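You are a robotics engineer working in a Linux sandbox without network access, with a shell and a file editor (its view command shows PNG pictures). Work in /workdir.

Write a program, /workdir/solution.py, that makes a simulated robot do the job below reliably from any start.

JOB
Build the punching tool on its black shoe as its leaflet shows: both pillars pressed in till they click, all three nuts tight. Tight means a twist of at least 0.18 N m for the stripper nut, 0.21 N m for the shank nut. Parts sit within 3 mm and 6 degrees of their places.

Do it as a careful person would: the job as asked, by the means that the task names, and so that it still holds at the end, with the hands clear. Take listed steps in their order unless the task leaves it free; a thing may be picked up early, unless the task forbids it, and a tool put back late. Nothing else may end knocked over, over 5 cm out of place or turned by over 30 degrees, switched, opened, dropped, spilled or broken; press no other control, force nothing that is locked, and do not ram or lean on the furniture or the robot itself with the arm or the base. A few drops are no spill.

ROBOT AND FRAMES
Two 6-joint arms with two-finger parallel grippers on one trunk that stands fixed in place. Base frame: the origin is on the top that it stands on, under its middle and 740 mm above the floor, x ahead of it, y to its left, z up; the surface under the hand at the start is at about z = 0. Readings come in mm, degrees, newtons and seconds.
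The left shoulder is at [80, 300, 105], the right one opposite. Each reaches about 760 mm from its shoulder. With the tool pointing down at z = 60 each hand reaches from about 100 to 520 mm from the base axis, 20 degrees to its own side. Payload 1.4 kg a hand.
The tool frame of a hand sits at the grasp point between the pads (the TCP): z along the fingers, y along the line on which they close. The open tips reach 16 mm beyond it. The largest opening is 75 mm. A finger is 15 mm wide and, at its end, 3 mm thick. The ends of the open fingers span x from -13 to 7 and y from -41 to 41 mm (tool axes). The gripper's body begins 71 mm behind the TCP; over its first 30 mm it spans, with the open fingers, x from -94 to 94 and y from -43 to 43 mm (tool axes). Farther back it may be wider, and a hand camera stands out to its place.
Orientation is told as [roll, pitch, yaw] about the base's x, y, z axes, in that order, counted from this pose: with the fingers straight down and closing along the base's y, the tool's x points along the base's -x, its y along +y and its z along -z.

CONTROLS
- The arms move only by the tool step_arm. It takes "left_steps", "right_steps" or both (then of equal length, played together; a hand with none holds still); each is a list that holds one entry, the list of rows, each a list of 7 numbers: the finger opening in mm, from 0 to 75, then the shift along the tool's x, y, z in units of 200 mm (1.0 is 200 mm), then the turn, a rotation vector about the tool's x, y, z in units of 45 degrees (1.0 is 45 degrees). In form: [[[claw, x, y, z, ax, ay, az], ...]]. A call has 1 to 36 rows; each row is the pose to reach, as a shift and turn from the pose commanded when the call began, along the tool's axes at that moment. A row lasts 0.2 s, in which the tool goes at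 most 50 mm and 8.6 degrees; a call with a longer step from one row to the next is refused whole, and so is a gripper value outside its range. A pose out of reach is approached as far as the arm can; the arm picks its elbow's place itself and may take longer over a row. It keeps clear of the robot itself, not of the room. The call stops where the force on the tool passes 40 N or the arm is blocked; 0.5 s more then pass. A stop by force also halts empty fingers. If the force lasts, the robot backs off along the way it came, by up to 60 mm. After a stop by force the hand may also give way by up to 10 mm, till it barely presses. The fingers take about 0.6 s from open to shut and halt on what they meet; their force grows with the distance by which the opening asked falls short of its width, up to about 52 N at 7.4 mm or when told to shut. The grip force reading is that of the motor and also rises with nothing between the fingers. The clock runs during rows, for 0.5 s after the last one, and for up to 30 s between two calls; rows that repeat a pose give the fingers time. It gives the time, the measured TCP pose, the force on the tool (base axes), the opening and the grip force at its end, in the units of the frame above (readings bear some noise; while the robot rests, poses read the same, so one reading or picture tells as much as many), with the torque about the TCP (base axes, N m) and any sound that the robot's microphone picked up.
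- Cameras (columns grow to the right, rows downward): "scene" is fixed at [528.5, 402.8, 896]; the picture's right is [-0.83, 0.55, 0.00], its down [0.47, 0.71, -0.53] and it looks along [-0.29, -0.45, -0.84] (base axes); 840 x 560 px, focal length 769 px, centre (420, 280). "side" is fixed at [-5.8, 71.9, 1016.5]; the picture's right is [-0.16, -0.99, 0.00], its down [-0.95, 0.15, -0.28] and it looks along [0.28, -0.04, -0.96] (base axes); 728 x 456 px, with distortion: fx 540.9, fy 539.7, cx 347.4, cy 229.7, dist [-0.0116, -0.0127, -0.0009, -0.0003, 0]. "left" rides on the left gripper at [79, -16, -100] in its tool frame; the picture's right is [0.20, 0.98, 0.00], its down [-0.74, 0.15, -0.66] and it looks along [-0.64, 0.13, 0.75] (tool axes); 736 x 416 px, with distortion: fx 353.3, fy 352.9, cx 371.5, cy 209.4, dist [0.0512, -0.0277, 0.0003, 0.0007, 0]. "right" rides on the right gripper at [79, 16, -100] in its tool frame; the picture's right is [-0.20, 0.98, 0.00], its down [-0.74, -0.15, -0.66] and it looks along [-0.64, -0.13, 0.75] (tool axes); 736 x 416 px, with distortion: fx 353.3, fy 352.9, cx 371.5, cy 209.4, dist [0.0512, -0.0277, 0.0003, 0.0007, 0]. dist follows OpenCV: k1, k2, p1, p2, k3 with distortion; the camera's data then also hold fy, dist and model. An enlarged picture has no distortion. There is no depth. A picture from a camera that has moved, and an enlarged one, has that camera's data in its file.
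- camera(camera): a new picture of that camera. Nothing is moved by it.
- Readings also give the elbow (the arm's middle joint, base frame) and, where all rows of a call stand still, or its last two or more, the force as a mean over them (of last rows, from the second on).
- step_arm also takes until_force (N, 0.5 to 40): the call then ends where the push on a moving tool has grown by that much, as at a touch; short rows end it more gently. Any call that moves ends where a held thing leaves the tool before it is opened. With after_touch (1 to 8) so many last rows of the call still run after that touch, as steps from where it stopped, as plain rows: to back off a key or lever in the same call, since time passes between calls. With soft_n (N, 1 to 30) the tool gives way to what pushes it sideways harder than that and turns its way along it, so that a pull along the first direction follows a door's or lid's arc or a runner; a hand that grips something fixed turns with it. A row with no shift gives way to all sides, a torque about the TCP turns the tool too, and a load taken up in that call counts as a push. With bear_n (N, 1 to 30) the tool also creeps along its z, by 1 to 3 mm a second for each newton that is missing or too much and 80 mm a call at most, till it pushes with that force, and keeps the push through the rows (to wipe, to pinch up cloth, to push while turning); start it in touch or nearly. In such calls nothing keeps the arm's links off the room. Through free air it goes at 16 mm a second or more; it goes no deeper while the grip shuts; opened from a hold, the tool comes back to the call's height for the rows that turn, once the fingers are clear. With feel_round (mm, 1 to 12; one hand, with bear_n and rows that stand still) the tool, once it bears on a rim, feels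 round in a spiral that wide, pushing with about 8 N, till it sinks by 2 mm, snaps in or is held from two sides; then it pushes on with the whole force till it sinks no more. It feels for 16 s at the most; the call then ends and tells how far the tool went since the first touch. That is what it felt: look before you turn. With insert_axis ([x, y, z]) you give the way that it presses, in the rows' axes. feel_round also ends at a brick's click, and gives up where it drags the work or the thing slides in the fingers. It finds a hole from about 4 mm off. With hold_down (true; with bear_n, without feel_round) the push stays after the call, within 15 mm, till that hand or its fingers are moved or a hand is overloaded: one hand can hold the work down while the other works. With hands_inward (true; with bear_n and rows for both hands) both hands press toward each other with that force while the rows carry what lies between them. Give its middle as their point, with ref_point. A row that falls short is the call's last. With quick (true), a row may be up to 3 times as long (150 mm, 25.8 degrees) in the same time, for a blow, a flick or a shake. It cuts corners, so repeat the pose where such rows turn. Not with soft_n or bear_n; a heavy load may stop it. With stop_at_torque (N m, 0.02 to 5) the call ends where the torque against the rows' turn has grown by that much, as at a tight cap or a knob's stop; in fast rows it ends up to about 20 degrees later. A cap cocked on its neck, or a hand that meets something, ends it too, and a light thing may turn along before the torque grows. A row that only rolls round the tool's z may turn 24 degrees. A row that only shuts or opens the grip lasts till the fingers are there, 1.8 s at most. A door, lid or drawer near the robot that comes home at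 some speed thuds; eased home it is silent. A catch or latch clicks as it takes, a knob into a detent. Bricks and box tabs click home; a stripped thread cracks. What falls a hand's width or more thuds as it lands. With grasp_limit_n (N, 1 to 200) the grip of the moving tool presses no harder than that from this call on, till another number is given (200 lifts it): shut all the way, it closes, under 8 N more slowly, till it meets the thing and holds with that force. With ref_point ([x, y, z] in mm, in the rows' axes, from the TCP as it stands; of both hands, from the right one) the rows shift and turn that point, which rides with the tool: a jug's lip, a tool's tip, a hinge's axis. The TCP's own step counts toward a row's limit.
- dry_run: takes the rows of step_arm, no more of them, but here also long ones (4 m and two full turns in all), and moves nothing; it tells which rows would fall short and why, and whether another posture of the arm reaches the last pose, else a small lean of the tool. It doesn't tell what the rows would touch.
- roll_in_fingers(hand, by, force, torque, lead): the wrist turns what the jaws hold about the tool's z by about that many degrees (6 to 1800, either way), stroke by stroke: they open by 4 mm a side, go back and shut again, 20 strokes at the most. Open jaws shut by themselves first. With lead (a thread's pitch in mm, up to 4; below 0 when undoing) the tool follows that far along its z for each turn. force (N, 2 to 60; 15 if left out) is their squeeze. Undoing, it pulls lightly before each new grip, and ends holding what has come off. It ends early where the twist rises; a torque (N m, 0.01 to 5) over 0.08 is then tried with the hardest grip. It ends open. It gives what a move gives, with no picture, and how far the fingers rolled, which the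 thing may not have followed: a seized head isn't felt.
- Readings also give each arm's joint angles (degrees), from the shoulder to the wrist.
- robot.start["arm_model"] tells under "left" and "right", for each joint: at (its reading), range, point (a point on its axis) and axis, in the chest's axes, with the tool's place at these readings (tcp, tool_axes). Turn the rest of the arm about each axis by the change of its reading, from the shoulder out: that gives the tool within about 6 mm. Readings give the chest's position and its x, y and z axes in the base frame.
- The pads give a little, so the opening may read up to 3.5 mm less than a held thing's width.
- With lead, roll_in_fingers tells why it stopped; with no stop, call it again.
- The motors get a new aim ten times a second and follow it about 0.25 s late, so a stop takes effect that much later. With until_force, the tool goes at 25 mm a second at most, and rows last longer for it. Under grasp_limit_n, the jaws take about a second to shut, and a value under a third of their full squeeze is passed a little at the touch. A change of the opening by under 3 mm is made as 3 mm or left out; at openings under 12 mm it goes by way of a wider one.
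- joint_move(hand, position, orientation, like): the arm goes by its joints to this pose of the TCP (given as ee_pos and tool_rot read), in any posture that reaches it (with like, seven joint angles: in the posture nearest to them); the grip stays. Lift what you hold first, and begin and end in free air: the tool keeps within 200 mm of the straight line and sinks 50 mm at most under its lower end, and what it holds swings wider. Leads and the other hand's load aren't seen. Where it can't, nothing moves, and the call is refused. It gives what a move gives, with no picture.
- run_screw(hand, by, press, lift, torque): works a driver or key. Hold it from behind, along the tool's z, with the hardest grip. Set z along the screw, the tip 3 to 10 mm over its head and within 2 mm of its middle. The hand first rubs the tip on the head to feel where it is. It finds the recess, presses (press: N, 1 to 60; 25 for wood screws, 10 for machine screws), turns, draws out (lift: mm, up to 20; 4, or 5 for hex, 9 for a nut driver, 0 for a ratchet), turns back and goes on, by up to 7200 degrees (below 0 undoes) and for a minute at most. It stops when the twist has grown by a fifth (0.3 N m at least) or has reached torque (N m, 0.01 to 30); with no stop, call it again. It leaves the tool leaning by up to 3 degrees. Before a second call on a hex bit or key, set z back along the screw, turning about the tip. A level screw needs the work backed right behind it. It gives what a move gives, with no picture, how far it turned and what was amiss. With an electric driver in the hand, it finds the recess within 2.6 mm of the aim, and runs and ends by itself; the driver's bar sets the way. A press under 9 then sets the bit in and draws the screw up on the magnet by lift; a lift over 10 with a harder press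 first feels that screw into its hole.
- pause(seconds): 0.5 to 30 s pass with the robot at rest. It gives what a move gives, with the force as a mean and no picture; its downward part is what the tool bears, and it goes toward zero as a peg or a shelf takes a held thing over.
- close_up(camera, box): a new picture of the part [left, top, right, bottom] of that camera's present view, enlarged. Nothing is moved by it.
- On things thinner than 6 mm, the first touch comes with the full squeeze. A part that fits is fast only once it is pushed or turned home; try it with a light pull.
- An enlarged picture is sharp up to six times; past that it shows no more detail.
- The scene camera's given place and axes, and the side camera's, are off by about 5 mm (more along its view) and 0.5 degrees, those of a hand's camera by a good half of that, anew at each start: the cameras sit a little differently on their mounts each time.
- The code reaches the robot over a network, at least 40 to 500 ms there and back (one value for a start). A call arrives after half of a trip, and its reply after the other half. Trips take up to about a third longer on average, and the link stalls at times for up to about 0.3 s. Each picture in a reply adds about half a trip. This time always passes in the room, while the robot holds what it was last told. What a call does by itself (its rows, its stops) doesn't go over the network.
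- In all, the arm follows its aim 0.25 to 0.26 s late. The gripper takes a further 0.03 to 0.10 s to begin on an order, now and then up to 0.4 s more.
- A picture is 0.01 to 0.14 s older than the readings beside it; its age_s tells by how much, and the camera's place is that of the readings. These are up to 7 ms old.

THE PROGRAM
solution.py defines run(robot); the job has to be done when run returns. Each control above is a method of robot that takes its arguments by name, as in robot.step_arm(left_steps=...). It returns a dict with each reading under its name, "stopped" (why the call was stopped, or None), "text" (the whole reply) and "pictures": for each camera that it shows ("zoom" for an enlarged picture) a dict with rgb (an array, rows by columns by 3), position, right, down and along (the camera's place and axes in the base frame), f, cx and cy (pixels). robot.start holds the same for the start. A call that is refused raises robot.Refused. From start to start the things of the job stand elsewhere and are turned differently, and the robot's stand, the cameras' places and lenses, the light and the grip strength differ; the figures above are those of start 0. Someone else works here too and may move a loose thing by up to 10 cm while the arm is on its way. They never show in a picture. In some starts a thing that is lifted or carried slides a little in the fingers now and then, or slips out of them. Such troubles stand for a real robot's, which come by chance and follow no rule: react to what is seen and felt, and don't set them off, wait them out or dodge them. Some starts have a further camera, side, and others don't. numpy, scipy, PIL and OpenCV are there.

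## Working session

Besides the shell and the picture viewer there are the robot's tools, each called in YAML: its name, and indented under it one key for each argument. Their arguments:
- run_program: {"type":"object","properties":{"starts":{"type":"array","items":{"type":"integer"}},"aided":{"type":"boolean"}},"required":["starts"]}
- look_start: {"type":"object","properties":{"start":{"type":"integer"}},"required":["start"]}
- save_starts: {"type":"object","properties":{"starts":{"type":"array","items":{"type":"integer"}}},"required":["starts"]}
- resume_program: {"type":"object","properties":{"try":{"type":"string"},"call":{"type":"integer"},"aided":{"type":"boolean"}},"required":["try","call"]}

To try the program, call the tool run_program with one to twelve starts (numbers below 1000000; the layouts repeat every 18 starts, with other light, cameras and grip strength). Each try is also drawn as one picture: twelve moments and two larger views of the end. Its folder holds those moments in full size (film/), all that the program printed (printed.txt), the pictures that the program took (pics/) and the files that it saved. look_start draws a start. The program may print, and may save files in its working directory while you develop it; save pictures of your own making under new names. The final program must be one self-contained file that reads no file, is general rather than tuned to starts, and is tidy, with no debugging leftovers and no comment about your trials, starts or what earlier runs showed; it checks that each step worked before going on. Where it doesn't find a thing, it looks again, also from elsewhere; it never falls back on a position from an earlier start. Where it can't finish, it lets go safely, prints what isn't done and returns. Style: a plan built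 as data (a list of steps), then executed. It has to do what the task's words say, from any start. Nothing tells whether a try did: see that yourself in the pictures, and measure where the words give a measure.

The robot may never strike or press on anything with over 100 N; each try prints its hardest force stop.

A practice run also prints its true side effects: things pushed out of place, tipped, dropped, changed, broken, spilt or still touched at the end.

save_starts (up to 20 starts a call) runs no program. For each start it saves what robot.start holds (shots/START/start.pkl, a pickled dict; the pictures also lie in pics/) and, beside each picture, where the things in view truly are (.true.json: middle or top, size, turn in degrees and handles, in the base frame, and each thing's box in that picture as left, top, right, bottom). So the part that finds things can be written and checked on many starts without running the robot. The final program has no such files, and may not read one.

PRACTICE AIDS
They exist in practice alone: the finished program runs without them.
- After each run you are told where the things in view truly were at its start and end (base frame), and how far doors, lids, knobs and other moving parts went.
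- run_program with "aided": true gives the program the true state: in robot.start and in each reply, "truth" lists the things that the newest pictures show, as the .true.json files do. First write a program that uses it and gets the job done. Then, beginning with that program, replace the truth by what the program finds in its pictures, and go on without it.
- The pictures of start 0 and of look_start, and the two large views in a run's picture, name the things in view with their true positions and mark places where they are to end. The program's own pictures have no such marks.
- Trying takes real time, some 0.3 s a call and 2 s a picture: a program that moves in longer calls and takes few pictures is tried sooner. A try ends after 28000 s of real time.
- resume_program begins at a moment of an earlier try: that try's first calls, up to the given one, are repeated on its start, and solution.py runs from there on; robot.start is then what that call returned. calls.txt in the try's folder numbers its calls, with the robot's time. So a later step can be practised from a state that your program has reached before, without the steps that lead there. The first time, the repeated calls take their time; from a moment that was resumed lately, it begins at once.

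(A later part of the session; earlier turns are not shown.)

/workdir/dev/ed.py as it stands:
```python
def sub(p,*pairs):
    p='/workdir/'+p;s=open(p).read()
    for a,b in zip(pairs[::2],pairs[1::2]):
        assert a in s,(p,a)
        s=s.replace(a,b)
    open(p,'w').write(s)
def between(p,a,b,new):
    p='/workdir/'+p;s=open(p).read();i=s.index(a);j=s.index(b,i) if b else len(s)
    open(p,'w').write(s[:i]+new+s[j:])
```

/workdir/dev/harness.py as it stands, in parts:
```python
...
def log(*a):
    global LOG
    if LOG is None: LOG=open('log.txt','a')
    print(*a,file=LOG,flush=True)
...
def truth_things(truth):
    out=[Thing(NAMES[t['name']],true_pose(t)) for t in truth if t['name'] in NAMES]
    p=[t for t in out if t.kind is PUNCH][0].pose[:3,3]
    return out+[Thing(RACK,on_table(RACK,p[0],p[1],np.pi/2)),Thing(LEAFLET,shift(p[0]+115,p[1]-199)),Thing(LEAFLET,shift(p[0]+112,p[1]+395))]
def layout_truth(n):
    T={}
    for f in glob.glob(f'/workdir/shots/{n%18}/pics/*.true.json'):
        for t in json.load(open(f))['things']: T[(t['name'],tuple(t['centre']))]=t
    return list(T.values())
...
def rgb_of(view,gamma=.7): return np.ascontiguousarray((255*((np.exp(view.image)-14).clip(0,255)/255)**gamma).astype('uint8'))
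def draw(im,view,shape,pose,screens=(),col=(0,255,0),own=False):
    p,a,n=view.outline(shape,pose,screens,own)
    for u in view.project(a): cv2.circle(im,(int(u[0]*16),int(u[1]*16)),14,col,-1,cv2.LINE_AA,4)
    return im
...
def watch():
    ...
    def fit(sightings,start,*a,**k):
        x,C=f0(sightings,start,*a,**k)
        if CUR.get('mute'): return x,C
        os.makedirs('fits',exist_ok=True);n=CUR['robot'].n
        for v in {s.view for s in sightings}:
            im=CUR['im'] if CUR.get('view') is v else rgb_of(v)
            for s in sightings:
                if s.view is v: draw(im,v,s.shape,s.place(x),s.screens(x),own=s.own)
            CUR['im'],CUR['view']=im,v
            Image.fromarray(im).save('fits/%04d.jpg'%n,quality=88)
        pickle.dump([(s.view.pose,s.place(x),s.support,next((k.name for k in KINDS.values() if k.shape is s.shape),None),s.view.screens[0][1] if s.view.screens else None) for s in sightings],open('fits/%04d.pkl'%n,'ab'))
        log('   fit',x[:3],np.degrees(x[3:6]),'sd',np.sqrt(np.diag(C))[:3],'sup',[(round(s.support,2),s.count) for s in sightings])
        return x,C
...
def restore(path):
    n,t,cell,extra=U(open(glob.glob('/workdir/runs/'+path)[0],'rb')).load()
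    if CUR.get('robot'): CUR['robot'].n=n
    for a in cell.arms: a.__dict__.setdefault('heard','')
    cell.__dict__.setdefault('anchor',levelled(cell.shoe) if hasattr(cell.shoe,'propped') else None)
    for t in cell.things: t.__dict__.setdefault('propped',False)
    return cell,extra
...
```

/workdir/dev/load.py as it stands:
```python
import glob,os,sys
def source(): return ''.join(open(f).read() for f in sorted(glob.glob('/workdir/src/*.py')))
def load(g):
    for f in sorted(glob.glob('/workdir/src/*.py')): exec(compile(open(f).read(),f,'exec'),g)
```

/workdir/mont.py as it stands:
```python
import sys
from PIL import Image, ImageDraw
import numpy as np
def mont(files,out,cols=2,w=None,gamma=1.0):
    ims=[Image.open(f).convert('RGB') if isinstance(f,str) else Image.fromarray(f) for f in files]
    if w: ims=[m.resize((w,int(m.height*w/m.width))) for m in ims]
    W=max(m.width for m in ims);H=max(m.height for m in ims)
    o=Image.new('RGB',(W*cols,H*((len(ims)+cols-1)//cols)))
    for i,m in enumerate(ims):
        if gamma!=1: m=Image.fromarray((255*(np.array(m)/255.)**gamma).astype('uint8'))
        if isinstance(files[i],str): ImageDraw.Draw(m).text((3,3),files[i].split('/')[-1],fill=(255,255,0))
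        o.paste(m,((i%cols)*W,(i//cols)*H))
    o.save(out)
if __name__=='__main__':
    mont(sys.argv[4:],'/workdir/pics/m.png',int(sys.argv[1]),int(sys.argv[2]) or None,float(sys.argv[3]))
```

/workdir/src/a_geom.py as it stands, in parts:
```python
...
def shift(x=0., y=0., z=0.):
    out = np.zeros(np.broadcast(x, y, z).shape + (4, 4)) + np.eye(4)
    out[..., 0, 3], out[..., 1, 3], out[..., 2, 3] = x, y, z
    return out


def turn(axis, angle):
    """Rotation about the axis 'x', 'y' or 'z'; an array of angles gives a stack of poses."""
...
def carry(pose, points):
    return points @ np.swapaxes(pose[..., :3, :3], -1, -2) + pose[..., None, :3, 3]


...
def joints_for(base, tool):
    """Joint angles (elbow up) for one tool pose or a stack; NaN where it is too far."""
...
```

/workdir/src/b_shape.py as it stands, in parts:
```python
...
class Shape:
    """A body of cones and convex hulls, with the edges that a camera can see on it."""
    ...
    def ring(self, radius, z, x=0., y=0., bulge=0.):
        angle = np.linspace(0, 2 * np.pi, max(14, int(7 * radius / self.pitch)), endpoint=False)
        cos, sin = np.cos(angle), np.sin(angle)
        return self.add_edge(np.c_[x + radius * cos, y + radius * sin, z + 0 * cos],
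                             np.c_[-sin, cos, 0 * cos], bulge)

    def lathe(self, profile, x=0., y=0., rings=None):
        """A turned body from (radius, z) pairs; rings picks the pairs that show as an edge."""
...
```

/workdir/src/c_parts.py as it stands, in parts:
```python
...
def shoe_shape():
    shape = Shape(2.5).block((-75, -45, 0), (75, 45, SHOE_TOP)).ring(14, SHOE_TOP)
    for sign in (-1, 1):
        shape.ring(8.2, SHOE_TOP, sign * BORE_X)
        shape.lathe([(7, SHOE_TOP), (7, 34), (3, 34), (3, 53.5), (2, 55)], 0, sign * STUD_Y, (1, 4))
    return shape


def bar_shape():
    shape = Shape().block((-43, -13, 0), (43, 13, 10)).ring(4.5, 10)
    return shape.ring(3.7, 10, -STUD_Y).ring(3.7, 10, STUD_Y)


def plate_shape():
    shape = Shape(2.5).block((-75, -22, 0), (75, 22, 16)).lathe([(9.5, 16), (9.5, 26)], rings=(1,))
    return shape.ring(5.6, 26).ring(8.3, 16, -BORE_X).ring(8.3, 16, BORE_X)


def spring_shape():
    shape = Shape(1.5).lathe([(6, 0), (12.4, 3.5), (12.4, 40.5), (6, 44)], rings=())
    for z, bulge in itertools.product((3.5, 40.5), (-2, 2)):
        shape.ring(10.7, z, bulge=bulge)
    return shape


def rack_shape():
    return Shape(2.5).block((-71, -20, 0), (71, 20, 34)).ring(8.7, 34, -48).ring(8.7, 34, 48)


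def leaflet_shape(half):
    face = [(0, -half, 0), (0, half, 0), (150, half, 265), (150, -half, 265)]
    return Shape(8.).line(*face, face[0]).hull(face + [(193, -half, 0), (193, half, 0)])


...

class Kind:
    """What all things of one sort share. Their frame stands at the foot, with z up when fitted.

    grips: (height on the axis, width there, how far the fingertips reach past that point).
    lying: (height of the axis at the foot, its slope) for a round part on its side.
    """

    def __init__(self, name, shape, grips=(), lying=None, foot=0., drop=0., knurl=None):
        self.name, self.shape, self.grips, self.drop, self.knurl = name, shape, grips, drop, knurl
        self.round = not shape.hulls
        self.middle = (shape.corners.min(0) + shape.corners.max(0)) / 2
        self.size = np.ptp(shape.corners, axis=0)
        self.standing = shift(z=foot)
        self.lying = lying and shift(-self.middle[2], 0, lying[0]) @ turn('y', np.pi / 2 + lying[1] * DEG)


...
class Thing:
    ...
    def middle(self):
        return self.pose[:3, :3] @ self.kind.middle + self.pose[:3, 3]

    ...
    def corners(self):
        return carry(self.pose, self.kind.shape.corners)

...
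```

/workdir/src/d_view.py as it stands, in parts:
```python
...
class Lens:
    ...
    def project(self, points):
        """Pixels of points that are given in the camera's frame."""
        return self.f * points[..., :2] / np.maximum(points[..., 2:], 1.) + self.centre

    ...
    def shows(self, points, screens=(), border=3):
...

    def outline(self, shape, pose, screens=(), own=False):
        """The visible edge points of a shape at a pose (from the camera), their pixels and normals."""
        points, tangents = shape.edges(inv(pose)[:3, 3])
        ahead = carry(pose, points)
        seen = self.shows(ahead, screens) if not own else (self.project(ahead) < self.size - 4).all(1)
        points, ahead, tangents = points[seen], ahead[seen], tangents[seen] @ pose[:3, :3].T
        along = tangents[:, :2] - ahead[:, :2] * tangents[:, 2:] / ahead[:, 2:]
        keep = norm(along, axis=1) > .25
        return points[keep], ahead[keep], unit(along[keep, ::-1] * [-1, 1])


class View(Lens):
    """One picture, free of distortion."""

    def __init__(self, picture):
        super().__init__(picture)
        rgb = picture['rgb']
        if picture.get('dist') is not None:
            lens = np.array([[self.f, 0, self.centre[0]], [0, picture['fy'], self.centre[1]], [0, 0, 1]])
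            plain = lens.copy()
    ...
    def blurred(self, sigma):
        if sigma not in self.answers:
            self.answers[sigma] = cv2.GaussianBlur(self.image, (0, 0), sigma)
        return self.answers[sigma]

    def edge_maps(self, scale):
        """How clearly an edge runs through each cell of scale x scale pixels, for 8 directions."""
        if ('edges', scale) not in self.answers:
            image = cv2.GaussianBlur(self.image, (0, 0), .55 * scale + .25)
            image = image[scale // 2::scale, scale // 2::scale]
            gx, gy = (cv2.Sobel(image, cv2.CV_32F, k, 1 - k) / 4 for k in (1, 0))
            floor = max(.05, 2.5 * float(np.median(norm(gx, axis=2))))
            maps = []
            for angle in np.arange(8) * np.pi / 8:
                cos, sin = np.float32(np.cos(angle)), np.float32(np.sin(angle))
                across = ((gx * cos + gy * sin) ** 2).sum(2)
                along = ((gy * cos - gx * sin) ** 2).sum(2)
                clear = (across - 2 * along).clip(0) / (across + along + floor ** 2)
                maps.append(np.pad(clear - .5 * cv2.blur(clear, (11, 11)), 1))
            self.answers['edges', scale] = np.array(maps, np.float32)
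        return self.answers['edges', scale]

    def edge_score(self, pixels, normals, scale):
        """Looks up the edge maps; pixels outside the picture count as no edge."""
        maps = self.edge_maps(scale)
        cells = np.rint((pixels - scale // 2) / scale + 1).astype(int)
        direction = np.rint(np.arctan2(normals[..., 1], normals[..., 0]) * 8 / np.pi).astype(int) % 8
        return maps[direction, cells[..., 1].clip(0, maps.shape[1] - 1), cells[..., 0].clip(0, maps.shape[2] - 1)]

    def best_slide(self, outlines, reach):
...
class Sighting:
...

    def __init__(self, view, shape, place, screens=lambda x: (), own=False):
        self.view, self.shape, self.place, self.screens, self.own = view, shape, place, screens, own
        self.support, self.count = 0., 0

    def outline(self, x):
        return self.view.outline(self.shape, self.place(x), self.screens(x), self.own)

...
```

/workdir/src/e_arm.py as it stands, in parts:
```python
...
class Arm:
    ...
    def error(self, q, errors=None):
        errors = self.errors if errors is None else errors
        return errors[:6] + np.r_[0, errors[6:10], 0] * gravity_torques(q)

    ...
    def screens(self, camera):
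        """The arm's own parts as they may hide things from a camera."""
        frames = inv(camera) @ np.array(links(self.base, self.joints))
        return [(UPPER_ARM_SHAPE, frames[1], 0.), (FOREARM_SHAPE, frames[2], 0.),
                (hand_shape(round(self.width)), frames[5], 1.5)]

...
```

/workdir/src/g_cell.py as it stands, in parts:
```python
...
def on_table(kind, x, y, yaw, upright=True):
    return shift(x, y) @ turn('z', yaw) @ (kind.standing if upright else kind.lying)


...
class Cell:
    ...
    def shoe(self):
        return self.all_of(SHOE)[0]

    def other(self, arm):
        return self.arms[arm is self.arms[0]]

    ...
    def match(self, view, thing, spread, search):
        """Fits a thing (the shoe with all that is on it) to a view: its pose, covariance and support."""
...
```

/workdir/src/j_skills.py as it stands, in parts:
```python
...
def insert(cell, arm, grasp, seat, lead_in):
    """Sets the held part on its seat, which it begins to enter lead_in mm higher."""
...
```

```bash
cd /workdir/dev && python - <<'E'
import pickle,numpy as np
from harness import *
for n in range(18):
    s=pickle.load(open(f'/workdir/shots/{n}/start.pkl','rb'))
    m=s['arm_model'];o=[]
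    for k in('left','right'):
        r,p,y=np.radians(s[k+'_tool_rot']);T=shift(*s[k+'_ee_pos'])@turn('z',y)@turn('y',p)@turn('x',r)@TOOL_DOWN
        q=np.degrees(joints_for(shift(*SHOULDERS[k]),T))
        o+=[np.array(m[k]['point'][0]),q[:3]-np.array(s[k+'_joint angles'])[[0,1,3]]]
    print(n,*o)
print(m['left'])
E
```

```text
0 [ 60.  300.  -40.9] [-0.8  0.   0. ] [  60.  -300.   -40.9] [ 0.02  0.03 -0.04]
1 [ 60.  300.  -40.9] [-0.83  0.04 -0.01] [  60.  -300.   -40.9] [0.03 0.02 0.06]
2 [ 60.  300.  -40.9] [-0.93 -0.05  0.06] [  60.  -300.   -40.9] [-0.04  0.05 -0.01]
3 [ 60.  300.  -40.9] [-0.81 -0.04  0.05] [  60.  -300.   -40.9] [-0.03  0.08 -0.15]
4 [ 60.  300.  -40.9] [-0.84  0.02  0.04] [  60.  -300.   -40.9] [0.02 0.04 0.02]
5 [ 60.  300.  -40.9] [-0.78 -0.01  0.11] [  60.  -300.   -40.9] [-0.07 -0.02 -0.02]
6 [ 60.  300.  -40.9] [-0.83 -0.08  0.09] [  60.  -300.   -40.9] [ 0.06  0.09 -0.02]
7 [ 60.  300.  -40.9] [-0.78  0.    0.07] [  60.  -300.   -40.9] [ 0.03 -0.01  0.02]
8 [ 60.  300.  -40.9] [-0.78 -0.02  0.08] [  60.  -300.   -40.9] [ 0.03 -0.   -0.01]
9 [ 60.  300.  -40.9] [-0.76  0.07 -0.09] [  60.  -300.   -40.9] [-0.04 -0.01  0.02]
10 [ 60.  300.  -40.9] [-0.78 -0.05  0.02] [  60.  -300.   -40.9] [ 0.05  0.03 -0.  ]
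11 [ 60.  300.  -40.9] [-0.78  0.01  0.02] [  60.  -300.   -40.9] [ 0.03 -0.05  0.06]
12 [ 60.  300.  -40.9] [-0.79 -0.   -0.04] [  60.  -300.   -40.9] [ 0.01 -0.03 -0.01]
13 [ 60.  300.  -40.9] [-0.82  0.01 -0.02] [  60.  -300.   -40.9] [-0.03  0.05 -0.05]
14 [ 60.  300.  -40.9] [-0.81  0.02 -0.06] [  60.  -300.   -40.9] [-0.01 -0.03 -0.02]
15 [ 60.  300.  -40.9] [-0.76  0.05 -0.  ] [  60.  -300.   -40.9] [-0.03 -0.02  0.05]
16 [ 60.  300.  -40.9] [-0.75 -0.05  0.09] [  60.  -300.   -40.9] [-0.07 -0.03  0.05]
17 [ 60.  300.  -40.9] [-0.86 -0.07  0.07] [  60.  -300.   -40.9] [ 0.   0.1 -0.1]
{'at': [0.44, 25.87, 0.0, 76.5, 79.16, 89.69, 0.35], 'range': [[-148.0, 173.0], [-88.0, 118.0], [0.0, 0.0], [2.0, 175.0], [-88.0, 88.0], [2.0, 178.0], [-118.0, 118.0]], 'point': [[60.0, 300.0, -40.9], [80.0, 299.8, 0.0], [80.0, 299.8, 0.0], [195.2, 298.9, 237.6], [447.4, 297.0, 243.7], [484.9, 296.8, 168.7], [444.4, 296.9, 134.4]], 'axis': [[0.0, 0.0, -1.0], [0.0076, 1.0, 0.0], [0.0, 0.0, 0.0], [0.0076, 1.0, 0.0], [0.0076, 1.0, 0.0], [0.9996, -0.0076, -0.0268], [0.0268, 0.0052, 0.9996]], 'slides': [False, False, False, False, False, False, False], 'tcp': [396.9, 296.3, 4.7], 'tool_axes': [[-0.9996, 0.0015, 0.0268], [0.0014, 1.0, -0.0052], [-0.0268, -0.0052, -0.9996]]}
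```

```bash
cd /workdir/dev && cat > data.py <<'E'
from harness import *
def unkeep(d):
    v=View.__new__(View);v.__dict__.update(d);v.image=np.log(d['rgb'].astype(np.float32)+14);v.answers={};sc=[]
    for co,cn,h,p,m in d['screens']:
        s=Shape();s.corners,s.cones,s.hulls=co,cn,h;sc.append((s,p,m))
    v.screens=sc;return v
def data(run):
    D=pickle.load(open(glob.glob(f'/workdir/runs/{run}/data.pkl')[0],'rb'))
    return {k:[(n,unkeep(d)) for n,d in L] for k,L in D.items()}
def overlay(v,things):
    im=rgb_of(v)
    for t in things: draw(im,v,t.kind.shape,inv(v.pose)@t.pose)
    return im
E
python - <<'E'
from data import *
ims=[]
for n in(21,32):
    D=data(f'024_start{n}');T=truth_things(layout_truth(n))+[Thing(FOOT,shift(*at[:2])) for at in SHOULDERS.values()]
    for k in(0,6):
        v=D['tiles'][k][1];v.screens=[];ims.append(overlay(v,T))
mont(ims,'/workdir/pics/m.png',2,728)
E
```

```text
(no output)
```

View /workdir/pics/m.png

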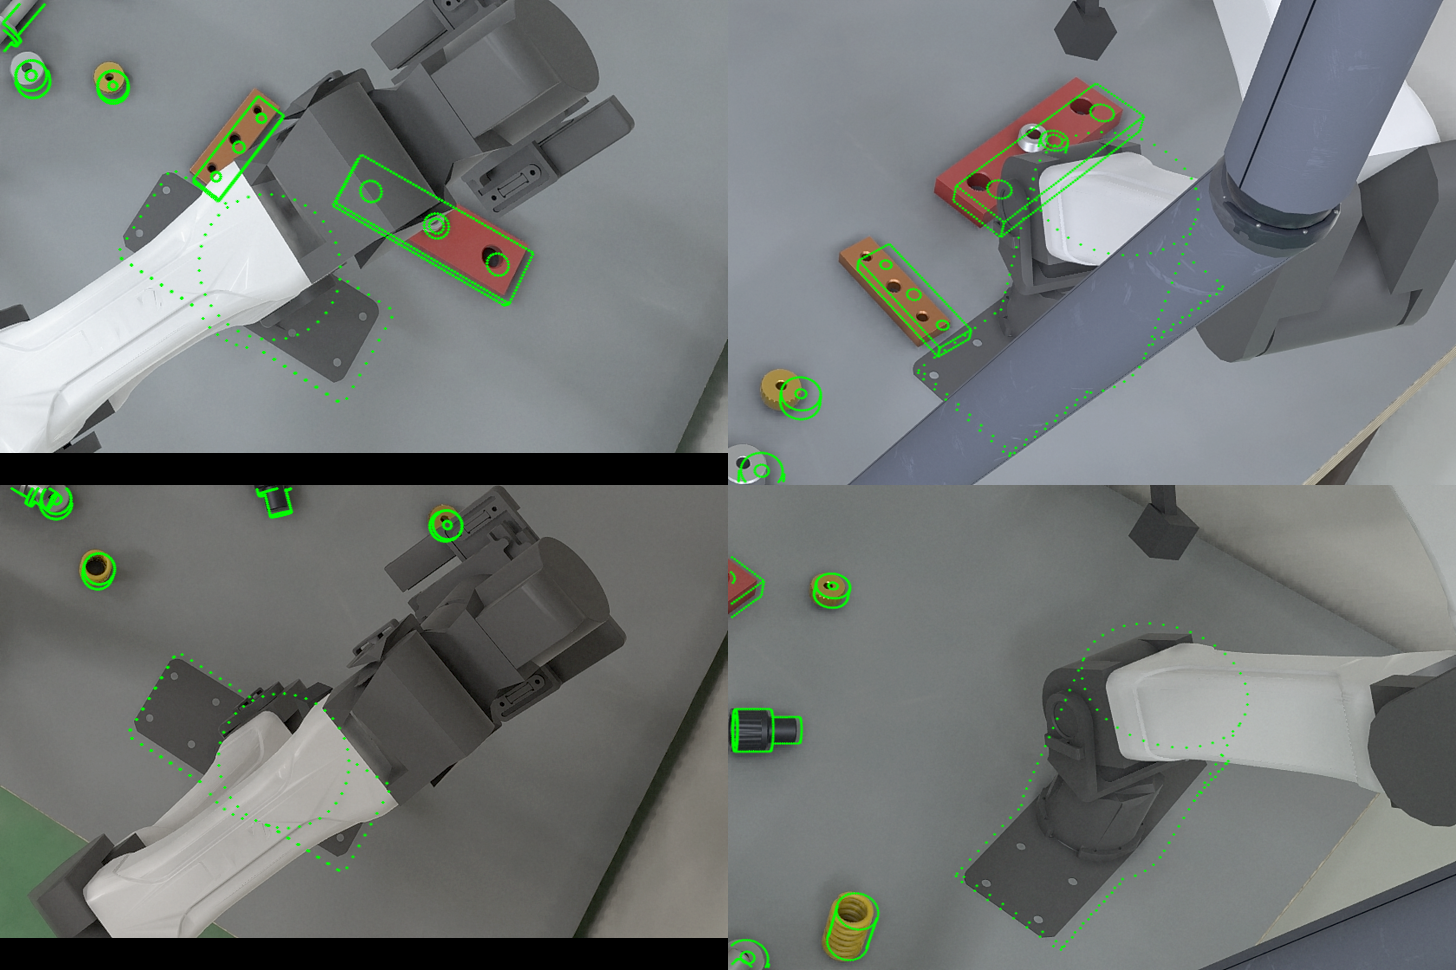

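```bash
cd /workdir/dev && cat > t4.py <<'E'
from data import *
OBS={}
for n in(19,21,27,32):
    D=data(f'024_start{n}');c,rec=restore(f'024_start{n}/ck/*.pkl');T=truth_things(layout_truth(n))
    S=[t for t in T if t.kind is SHOE][0].pose;Gg=c.shoe.pose@inv(S)
    for t in T:t.true=t.pose;t.pose=Gg@t.pose
    c.things=c.things[:3]+T;obs=[]
    for name,v in D['scan']:
        a=c.arms[name=='right'];q=joints_for(a.base,v.pose@inv(a.mount));m=q-a.error(q-a.error(q))
        for i,t in enumerate(T):
            if t.kind in(LEAFLET,PILLAR,SHANK,PUNCH):continue
            p=carry(inv(v.pose),t.corners)
            if not v.shows(p,c.screens(v,t),12).all() or norm(p.mean(0))>520: continue
            pose,C,sup=c.match(v,t,[15,15,.01,1e-4,1e-4,.05],18)
            if sup>.6:
                mid=carry(pose,t.kind.middle[None])[0];obs.append((name,m,carry(inv(v.pose),mid[None])[0],carry(t.true,t.kind.middle[None])[0],t.kind.name,mid-t.middle,i))
    OBS[n]=obs
    print(n,len(obs))
    for i,t in enumerate(T):
        o=[x for x in obs if x[6]==i]
        if o: print('  ',t.kind.name,t.middle[:2].round(),' '.join(x[0][0]+'(%.0f,%.0f)'%tuple(x[5][:2]) for x in o))
pickle.dump(OBS,open('obs.pkl','wb'))
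E
python t4.py
```

```text
19 4
   stripper nut [ 183. -160.] r(-0,0) r(-2,-1) r(-0,-1)
   rack [294. 144.] l(2,-1)
21 7
   shoe [351. -36.] r(-2,-1)
   die [111. -64.] r(-1,1)
   stripper bar [ 158. -234.] r(-1,1)
   punch plate [ 188. -395.] r(-3,-3)
   stripper nut [223. -87.] r(-1,-1) r(-2,0)
   rack [358. 100.] r(-0,-2)
27 13
   shoe [196.  -5.] l(1,2)
   spring [343. -39.] r(2,0)
   die [445. 266.] r(-2,-3)
   stripper bar [ 334. -184.] r(2,-1) r(2,-1) r(1,-2)
   punch plate [ 186. -192.] r(2,-0)
   stripper nut [286. -75.] r(1,0) r(1,-1)
   stripper nut [ 216. -282.] r(1,-2) r(1,-2)
   rack [346. 147.] l(0,2) r(-1,-2)
32 12
   shoe [330. -49.] l(1,-0)
   spring [ 120. -107.] r(-1,1)
   stripper bar [221. -16.] l(1,-0) r(-0,2)
   punch plate [ 377. -230.] r(-1,2) r(1,0)
   stripper nut [407.  20.] l(2,0) l(2,0)
   stripper nut [ 311. -336.] r(-0,-2) r(-1,-2) r(-1,-3)
   rack [400. 146.] l(1,-1)
```

```bash
cd /workdir/dev && python - <<'E'
from data import *
D=data('024_start19');T=truth_things(layout_truth(19))
mont([rgb_of(v,.8) for _,v in D['scan']],'/workdir/pics/m.png',4,460)
E
```

```text
(no output)
```

View /workdir/pics/m.png

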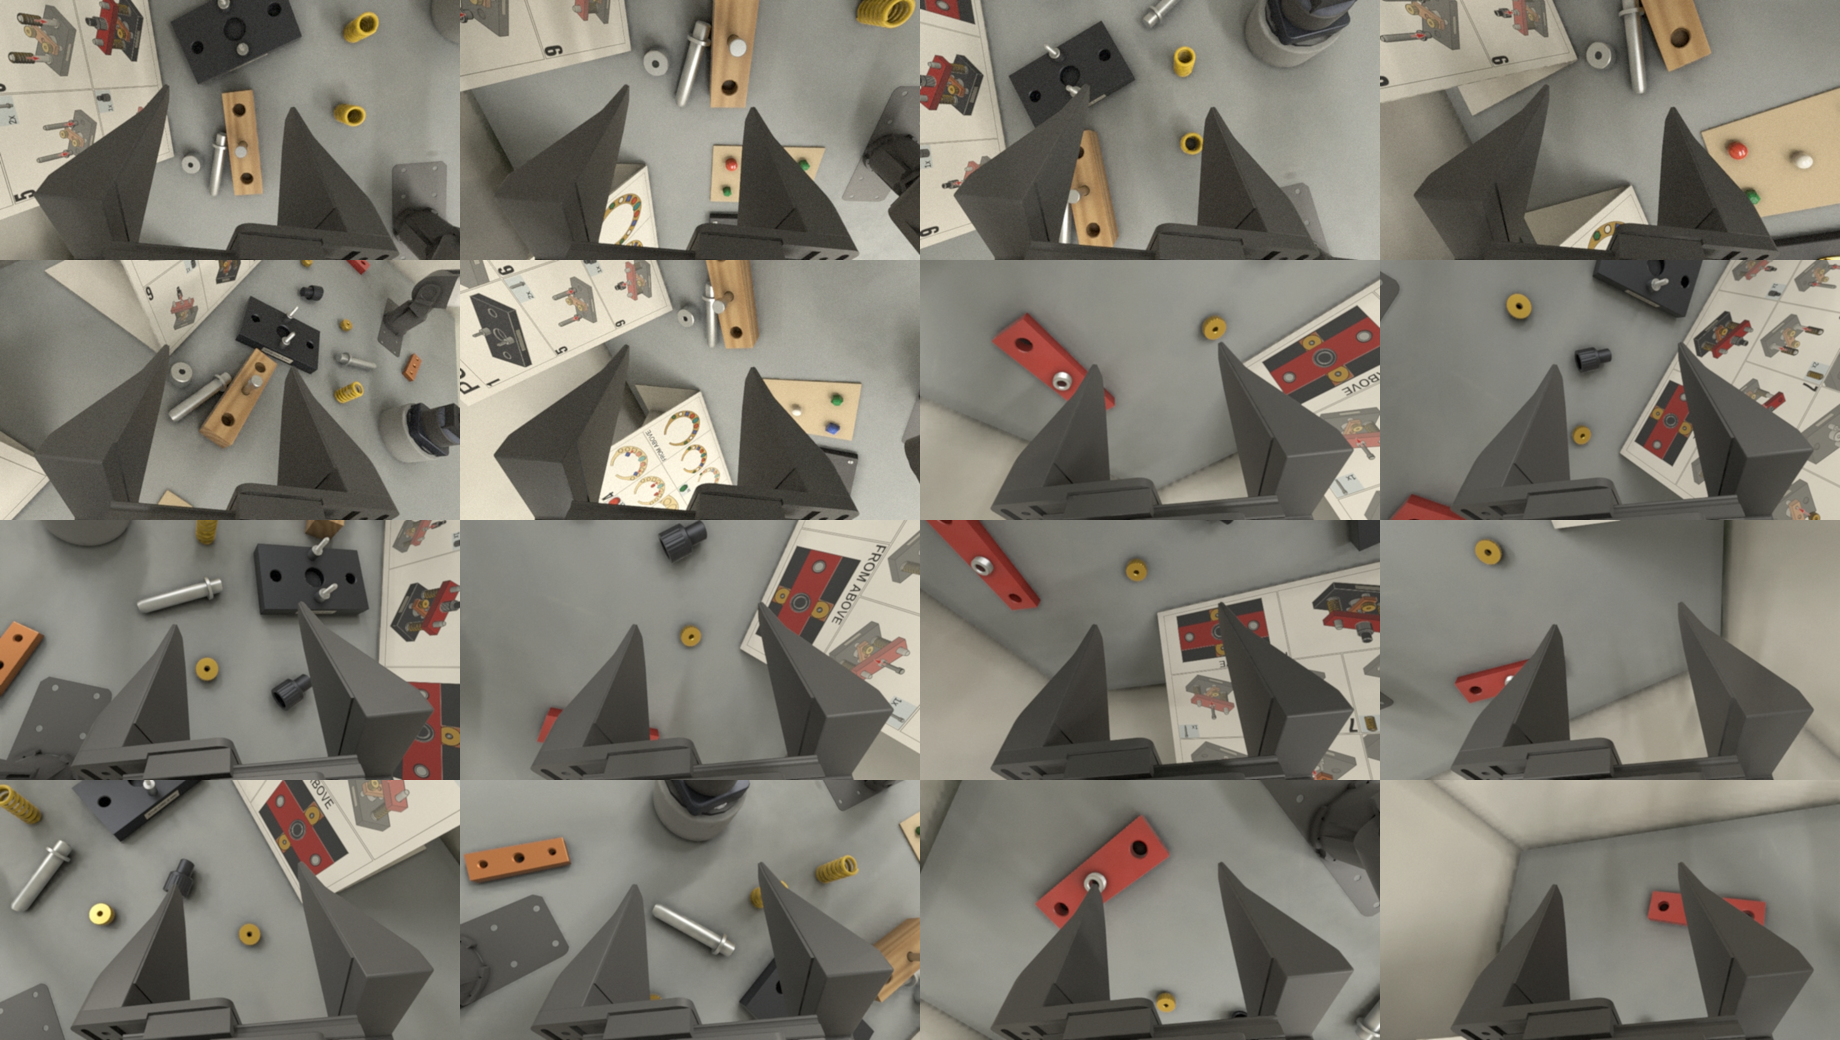

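```bash
cd /workdir/dev && cat > t5.py <<'E'
from data import *
from collections import defaultdict
R=defaultdict(list)
for n in(19,21,27,32):
    D=data(f'024_start{n}');c,rec=restore(f'024_start{n}/ck/*.pkl');T=truth_things(layout_truth(n))
    S=[t for t in T if t.kind is SHOE][0].pose;Gg=c.shoe.pose@inv(S)
    for t in T:t.pose=Gg@t.pose
    c.things=c.things[:3]+T
    for name,v in D['scan']:
        im=v.blurred(1.5);f=np.dstack([im[...,1],im[...,0]-im[...,1],im[...,1]-im[...,2]]);base=np.median(f[:200].reshape(-1,3),0)
        R['base'].append(base)
        for t in T:
            p=carry(inv(v.pose),t.middle+np.random.default_rng(0).uniform(-.3,.3,(60,3))*t.kind.size@t.pose[:3,:3].T)
            if t.kind is PUNCH or not v.shows(p,c.screens(v,t),12).all(): continue
            u=v.project(p).astype(int);R[t.kind.name].append(np.median(f[u[:,1],u[:,0]],0)-base)
for k,L in R.items(): print(k,len(L),*np.percentile(L,[0,10,50,90,100],axis=0).T)
E
python t5.py
```

```text
base 69 [4.49 4.53 4.74 4.91 5.04] [-0.06 -0.05 -0.02  0.01  0.03] [-0.04 -0.03  0.03  0.08  0.1 ]
spring 31 [-1.3  -0.95 -0.34 -0.03  0.08] [0.11 0.18 0.21 0.22 0.23] [0.25 0.62 0.86 1.   1.04]
shoe 12 [-1.01 -0.99 -0.92 -0.56 -0.38] [-0.03 -0.02 -0.01  0.    0.01] [-0.1  -0.06 -0.04 -0.03 -0.03]
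stripper bar 9 [-0.33 -0.33 -0.26 -0.12 -0.02] [0.43 0.46 0.49 0.5  0.51] [0.36 0.41 0.46 0.47 0.47]
pillar 22 [-0.23 -0.1   0.07  0.13  0.24] [-0.    0.    0.01  0.02  0.03] [0.   0.   0.02 0.03 0.04]
stripper nut 33 [-0.28 -0.09 -0.02  0.11  0.64] [0.06 0.22 0.24 0.26 0.26] [0.53 0.76 0.79 0.83 0.84]
shank nut 15 [-1.1  -1.03 -0.96 -0.66 -0.53] [-0.02 -0.01 -0.01  0.    0.01] [-0.08 -0.07 -0.05 -0.04 -0.03]
die 7 [-0.15 -0.14  0.1   0.17  0.21] [-0.01 -0.    0.01  0.01  0.01] [-0.    0.    0.02  0.03  0.04]
punch plate 9 [-0.7  -0.69 -0.67 -0.62 -0.61] [0.76 0.82 0.88 0.94 0.95] [0.05 0.06 0.07 0.07 0.07]
```

```bash
cd /workdir && python - <<'E'
import sys;sys.path.insert(0,'dev')
from ed import *
between('src/c_parts.py','class Kind:','POLE = ','''# colours: (brightness, redness, yellowness), as logarithms against the grey table
BLACK, STEEL, PAPER, WOOD = (-.95, 0, -.04), (.15, 0, .02), (.3, .02, .05), (0, .25, .36)
RED, ORANGE, YELLOW = (-.6, .88, .07), (-.2, .49, .46), (-.15, .22, .82)


class Kind:
    """What all things of one sort share. Their frame stands at the foot, with z up when fitted.

    grips: (height on the axis, width there, how far the fingertips reach past that point).
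    lying: (height of the axis at the foot, its slope) for a round part on its side.
    """

    def __init__(self, name, shape, colour=None, grips=(), lying=None, foot=0., drop=0., knurl=None):
        self.name, self.shape, self.colour = name, shape, colour
        self.grips, self.drop, self.knurl = grips, drop, knurl
        self.round = not shape.hulls
        self.middle = (shape.corners.min(0) + shape.corners.max(0)) / 2
        self.size = np.ptp(shape.corners, axis=0)
        self.standing = shift(z=foot)
        self.lying = lying and shift(-self.middle[2], 0, lying[0]) @ turn('y', np.pi / 2 + lying[1] * DEG)


SHOE = Kind('shoe', shoe_shape(), BLACK)
RACK = Kind('rack', rack_shape(), WOOD)
LEAFLET = Kind('leaflet', leaflet_shape(210), PAPER)
DIE = Kind('die', Shape(1.5).lathe([(13.5, 0), (13.5, 21), (12.5, 22)], rings=(0, 2)).ring(4.2, 22), STEEL,
           [(17.5, 27, 5)], (13.5, 0))
BAR = Kind('stripper bar', bar_shape(), ORANGE, [(5.5, 26, 4)])
NUT = Kind('stripper nut', Shape(1.5).lathe([(12.4, 4), (12.4, 14)]).ring(3.4, 14), YELLOW, [(8, 25, 5)], knurl=4.5)
PILLAR = Kind('pillar', Shape(1.5).lathe([(8, 0), (8, 14), (13, 14), (13, 18), (8, 18), (8, 91), (6, 99)],
                                         rings=(0, 2, 3, 6)), STEEL,
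              [(48, 16, 7), (62, 16, 7), (78, 16, 7)], (14.2, 3.8))
SPRING = Kind('spring', spring_shape(), YELLOW, [(28, 25, 7)], (12.5, 0))
PLATE = Kind('punch plate', plate_shape(), RED, [(7.5, 44, 5.5)])
PUNCH = Kind('punch', Shape(1.).lathe([(4, 0), (4, 11), (5, 11), (5, 55), (7.5, 55), (7.5, 64.3), (6.8, 65)],
                                      rings=(4, 5, 6)), STEEL, [(61, 15, 4.5)], (4, -3.6), foot=4, drop=2)
SHANK = Kind('shank nut', Shape(1.5).lathe([(14.5, 0), (14.5, 24), (9, 24), (9, 44)], rings=(0, 1, 3)).ring(10.7, 0),
             BLACK, [(14, 29, 7), (37, 18, 7)], (14.5, 0), knurl=11)
''')
sub('src/d_view.py','''    def edge_maps(self''','''    def has_colour(self, colour):
        """For each pixel whether it has this colour, give or take light and shade."""
        red, green, blue = cv2.split(self.blurred(1.15))
        tints = np.dstack([green, red - green, green - blue])
        off = tints - np.median(tints[:len(tints) // 2:5, ::5], (0, 1)) - colour
        return (abs(off[..., 0]) < .65) & (norm(off[..., 1:], axis=2) < .1 + .3 * norm(colour[1:]))

    def edge_maps(self''','''    def edge_score(self, pixels, normals, scale):
        """Looks up the edge maps; pixels outside the picture count as no edge."""
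        maps = self.edge_maps(scale)
        cells = np.rint((pixels - scale // 2) / scale + 1).astype(int)
        direction = np.rint(np.arctan2(normals[..., 1], normals[..., 0]) * 8 / np.pi).astype(int) % 8
        return maps[direction, cells[..., 1].clip(0, maps.shape[1] - 1), cells[..., 0].clip(0, maps.shape[2] - 1)]
''','''    def edge_score(self, pixels, normals, scale):
        """Looks up the edge maps; pixels outside the picture count as no edge."""
        direction = np.rint(np.arctan2(normals[..., 1], normals[..., 0]) * 8 / np.pi).astype(int) % 8
        maps = self.edge_maps(scale)
        return maps[direction, *cells_of(pixels, scale, maps[0])]
''','''class View(Lens):''','''def cells_of(pixels, scale, chart):
    """Rows and columns of the pixels in a chart that has cells of scale x scale pixels and a rim of one cell."""
    cells = np.rint((pixels - scale // 2) / scale + 1).astype(int)
    return cells[..., 1].clip(0, chart.shape[0] - 1), cells[..., 0].clip(0, chart.shape[1] - 1)


class View(Lens):''')
open('src/gs_survey.py','a').write('''

def open_table(cell, view):
    """A chart, in cells of 4 pixels, of where the view shows the table free of all that is known."""
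    rows, columns = np.mgrid[2:view.size[1]:4, 2:view.size[0]:4]
    rays = np.c_[(np.c_[columns.ravel(), rows.ravel()] - view.centre) / view.f, np.ones(rows.size)]
    points = rays * ((2 - view.pose[2, 3]) / np.minimum(rays @ view.pose[2, :3], -.2))[:, None]
    screens = [(thing.kind.shape, inv(view.pose) @ thing.pose, 1.) for thing in cell.things]
    return np.pad(view.shows(points, screens, 0).reshape(rows.shape), 1)


def guesses(cell, view, kind, upright, zone):
    """Poses on the table within the zone at which the view may show a thing of this kind, the likeliest first."""
    back, free = inv(view.pose), open_table(cell, view)
    grain = max(2., norm(kind.size) / 60)
    middle = carry(on_table(kind, 0, 0, 0, upright), kind.middle[None])[0]
    x, y = np.mgrid[zone[0]:zone[1]:1.25 * grain, zone[2]:zone[3]:1.25 * grain].reshape(2, -1)
    places = np.c_[x, y, 0 * x]
    ahead = carry(back, places + middle)
    near = free[cells_of(view.project(ahead), 4, free)] & (ahead[:, 2] > 50) & (ahead[:, 2] < 1.2 * grain * view.f)
    if not near.any():
        return []
    zoom = view.f / np.median(ahead[near, 2])
    scale, patch = max(1, round(grain * zoom)), (1 + int(kind.size.min() * zoom),) * 2
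    coloured = np.pad(cv2.blur(view.has_colour(kind.colour).astype(np.float32), patch), 1)
    edged = cv2.blur(view.edge_maps(scale).max(0), (1 + int(kind.size.min() / grain * 1.3),) * 2)
    pixels = view.project(ahead)
    places = places[near & (coloured[cells_of(pixels, 1, coloured)] > .35) & (edged[cells_of(pixels, scale, edged)] > .1)]
    sweep = (-.3, .3) if kind is LEAFLET else (0, 2 * np.pi) if not upright else (0, 1e-3 if kind.round else np.pi)
    yaws = np.arange(*sweep, 4 * grain / kind.size.max())
    found = []
    tiles = places // (50 * grain)
    for tile in np.unique(tiles, axis=0):
        group = places[(tiles == tile).all(1)]
        centre = group.mean(0)
        for yaw in yaws:
            _, points, normals = view.outline(kind.shape, back @ on_table(kind, *centre[:2], yaw, upright), own=True)
            thin = 1 + len(points) // 70
            pixels = view.project(points[::thin] + ((group - centre) @ back[:3, :3].T)[:, None])
            shown = free[cells_of(pixels, 4, free)]
            score = (view.edge_score(pixels, normals[::thin], scale) * shown).sum(1) / (.5 + .5 * shown).sum(1).clip(1)
            best = np.argmax(score)
            found.append((score[best], *group[best, :2], yaw))
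    kept = []
    for score, x, y, yaw in sorted(found, reverse=True):
        if score > .2 and all(np.hypot(x - other[1], y - other[2]) > 8 * grain for other in kept):
            kept.append((score, x, y, yaw))
    return [(score,on_table(kind, x, y, yaw, upright)) for score, x, y, yaw in kept[:3]]
''')
sub('src/d_view.py','''        seen = self.shows(ahead, screens) if not own else (self.project(ahead) < self.size - 4).all(1)
        points, ahead, tangents = points[seen], ahead[seen], tangents[seen] @ pose[:3, :3].T
''','''        seen = slice(None) if whole else self.shows(ahead, screens)
        points, ahead, tangents = points[seen], ahead[seen], tangents[seen] @ pose[:3, :3].T
''','screens=(), own=False):\n        """The visible','screens=(), whole=False):\n        """The visible','screens=lambda x: (), own=False):','screens=lambda x: ()):','self.screens, self.own = view, shape, place, screens, own','self.screens = view, shape, place, screens',', self.screens(x), self.own)',', self.screens(x))')
sub('src/gs_survey.py','own=True','whole=True')
sub('dev/harness.py',',own=s.own','',',col=(0,255,0),own=False',',col=(0,255,0)','screens,own)','screens)')
E
cd dev && cat > t6.py <<'E'
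from data import *
ORDER=[(SHOE,1,True),(PLATE,1,True),(RACK,1,True),(BAR,1,True),(SPRING,2,True),(NUT,2,True),(SHANK,1,False),(PILLAR,2,False),(DIE,1,True)]
key=sys.argv[1]
for n in map(int,sys.argv[2:]):
    D=data(f'02?_start{n}');c,rec=restore(f'02?_start{n}/ck/*.pkl');T=truth_things(layout_truth(n))
    S=[t for t in T if t.kind is SHOE][0].pose;Gg=c.shoe.pose@inv(S) if key=='scan' else np.eye(4)
    for t in T:t.pose=Gg@t.pose
    base=c.things[:3]+[t for t in T if t.kind is LEAFLET];print('start',n)
    for i,(kind,cnt,up) in enumerate(ORDER):
        t0=time.time();good=[];bad=[]
        for k,(name,v) in enumerate(D[key]):
            c.things=base+[t for t in T if t.kind in [o[0] for o in ORDER[:i]] or t.kind is PUNCH and i>2]
            if key!='scan':
                c.things=base[:3]+[Thing(t.kind,t.pose) for t in c.things[3:]]
            for s,p in guesses(c,v,kind,up,(-50,560,-530,330)):
                t=Thing(kind,p);t.pose,C,sup=c.match(v,t,[4,4,.6,.012,.012,.08],4)
                d=[norm(o.middle-t.middle) for o in T if o.kind is kind]
                (good if min(d)<(7 if key=='scan' else 22) else bad).append((round(sup,2),round(float(s),2),int(np.argmin(d)),k,t.middle[:2].astype(int).tolist()))
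        print(' ',kind.name,'%.1fs'%(time.time()-t0),'GOOD',[[g[:2] for g in sorted(good,reverse=True) if g[2]==j][:3] for j in range(cnt)],'BAD',len(bad),[(b[0],b[1],b[3],b[4]) for b in sorted(bad,reverse=True)[:3]])
E
python t6.py scan 19 21
```

```text
start 19
  shoe 9.0s GOOD [[(0.7, 0.46), (0.68, 0.56), (0.65, 0.37)]] BAD 22 [(0.47, 0.26, 8, [252, 9]), (0.46, 0.28, 4, [313, 34]), (0.43, 0.27, 0, [329, -31])]
  punch plate 2.7s GOOD [[(0.56, 0.48), (0.4, 0.49), (0.36, 0.33)]] BAD 9 [(0.7, 0.45, 10, [265, -438]), (0.33, 0.31, 14, [310, -444]), (0.3, 0.26, 11, [210, -417])]
  rack 2.8s GOOD [[(0.63, 0.59), (0.59, 0.36), (0.58, 0.45)]] BAD 12 [(0.56, 0.34, 1, [289, 305]), (0.49, 0.38, 1, [296, 120]), (0.49, 0.25, 2, [296, 111])]
  stripper bar 1.9s GOOD [[(0.67, 0.38), (0.47, 0.51)]] BAD 5 [(0.55, 0.5, 4, [-3, -189]), (0.4, 0.29, 4, [-2, -207]), (0.32, 0.22, 4, [9, -179])]
  spring 1.8s GOOD [[(0.53, 0.41), (0.45, 0.57), (0.39, 0.6)], [(0.53, 0.61), (0.49, 0.54), (0.42, 0.63)]] BAD 11 [(0.54, 0.28, 4, [130, 0]), (0.41, 0.35, 10, [316, -251]), (0.4, 0.59, 7, [182, -159])]
  stripper nut 1.7s GOOD [[(0.57, 0.68), (0.54, 0.65), (0.43, 0.68)], [(0.68, 0.61), (0.63, 0.7), (0.61, 0.69)]] BAD 6 [(0.46, 0.49, 4, [187, -147]), (0.44, 0.35, 4, [335, -243]), (0.31, 0.44, 12, [150, -4])]
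  shank nut 6.3s GOOD [[(0.72, 0.42), (0.57, 0.48), (0.39, 0.42)]] BAD 33 [(0.65, 0.37, 0, [305, 49]), (0.64, 0.33, 1, [323, 199]), (0.57, 0.37, 3, [339, 175])]
  pillar 53.7s GOOD [[(0.66, 0.37), (0.63, 0.35), (0.47, 0.36)], [(0.61, 0.37), (0.43, 0.25)]] BAD 34 [(0.48, 0.33, 3, [345, 199]), (0.48, 0.31, 4, [347, 203]), (0.47, 0.31, 0, [328, 180])]
  die 2.7s GOOD [[(0.49, 0.35), (0.47, 0.33), (0.25, 0.31)]] BAD 21 [(0.4, 0.21, 0, [330, 214]), (0.38, 0.24, 0, [384, 174]), (0.38, 0.22, 4, [50, -510])]
start 21
  shoe 7.6s GOOD [[(0.89, 0.4), (0.81, 0.48), (0.81, 0.42)]] BAD 22 [(0.52, 0.26, 8, [314, -15]), (0.47, 0.26, 9, [314, -12]), (0.44, 0.31, 1, [388, -57])]
  punch plate 2.4s GOOD [[(0.85, 0.51), (0.71, 0.63), (0.67, 0.47)]] BAD 10 [(0.51, 0.35, 12, [182, -382]), (0.51, 0.28, 1, [344, 270]), (0.45, 0.32, 3, [347, 279])]
  rack 3.5s GOOD [[(0.83, 0.51), (0.73, 0.51), (0.73, 0.5)]] BAD 21 [(0.63, 0.38, 16, [360, 130]), (0.56, 0.27, 9, [357, 145]), (0.55, 0.33, 14, [357, 129])]
  stripper bar 1.8s GOOD [[(0.75, 0.57), (0.71, 0.31), (0.69, 0.27)]] BAD 10 [(0.53, 0.36, 9, [120, -243]), (0.51, 0.28, 10, [186, -238]), (0.45, 0.42, 1, [165, -223])]
  spring 1.7s GOOD [[(0.56, 0.55), (0.51, 0.56), (0.48, 0.53)], [(0.51, 0.71), (0.49, 0.49), (0.48, 0.58)]] BAD 18 [(0.45, 0.68, 14, [220, -86]), (0.45, 0.27, 5, [191, 193]), (0.44, 0.21, 8, [220, -90])]
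  stripper nut 1.4s GOOD [[(0.61, 0.5), (0.57, 0.67), (0.57, 0.61)], [(0.82, 0.69), (0.72, 0.53), (0.55, 0.54)]] BAD 4 [(0.43, 0.57, 1, [148, -114]), (0.43, 0.52, 1, [227, -80]), (0.25, 0.23, 0, [187, 181])]
  shank nut 4.7s GOOD [[(0.83, 0.58), (0.81, 0.59), (0.73, 0.44)]] BAD 36 [(0.65, 0.36, 0, [403, 68]), (0.57, 0.42, 10, [351, -139]), (0.56, 0.38, 14, [352, -138])]
  pillar 42.0s GOOD [[(0.69, 0.31), (0.65, 0.42), (0.63, 0.36)], [(0.73, 0.36), (0.55, 0.38), (0.46, 0.36)]] BAD 40 [(0.64, 0.31, 4, [181, -29]), (0.6, 0.21, 12, [152, -449]), (0.52, 0.25, 10, [442, -30])]
  die 2.1s GOOD [[(0.69, 0.56), (0.56, 0.58), (0.49, 0.73)]] BAD 29 [(0.46, 0.23, 16, [395, 27]), (0.45, 0.43, 1, [117, -55]), (0.45, 0.24, 8, [452, 226])]
```

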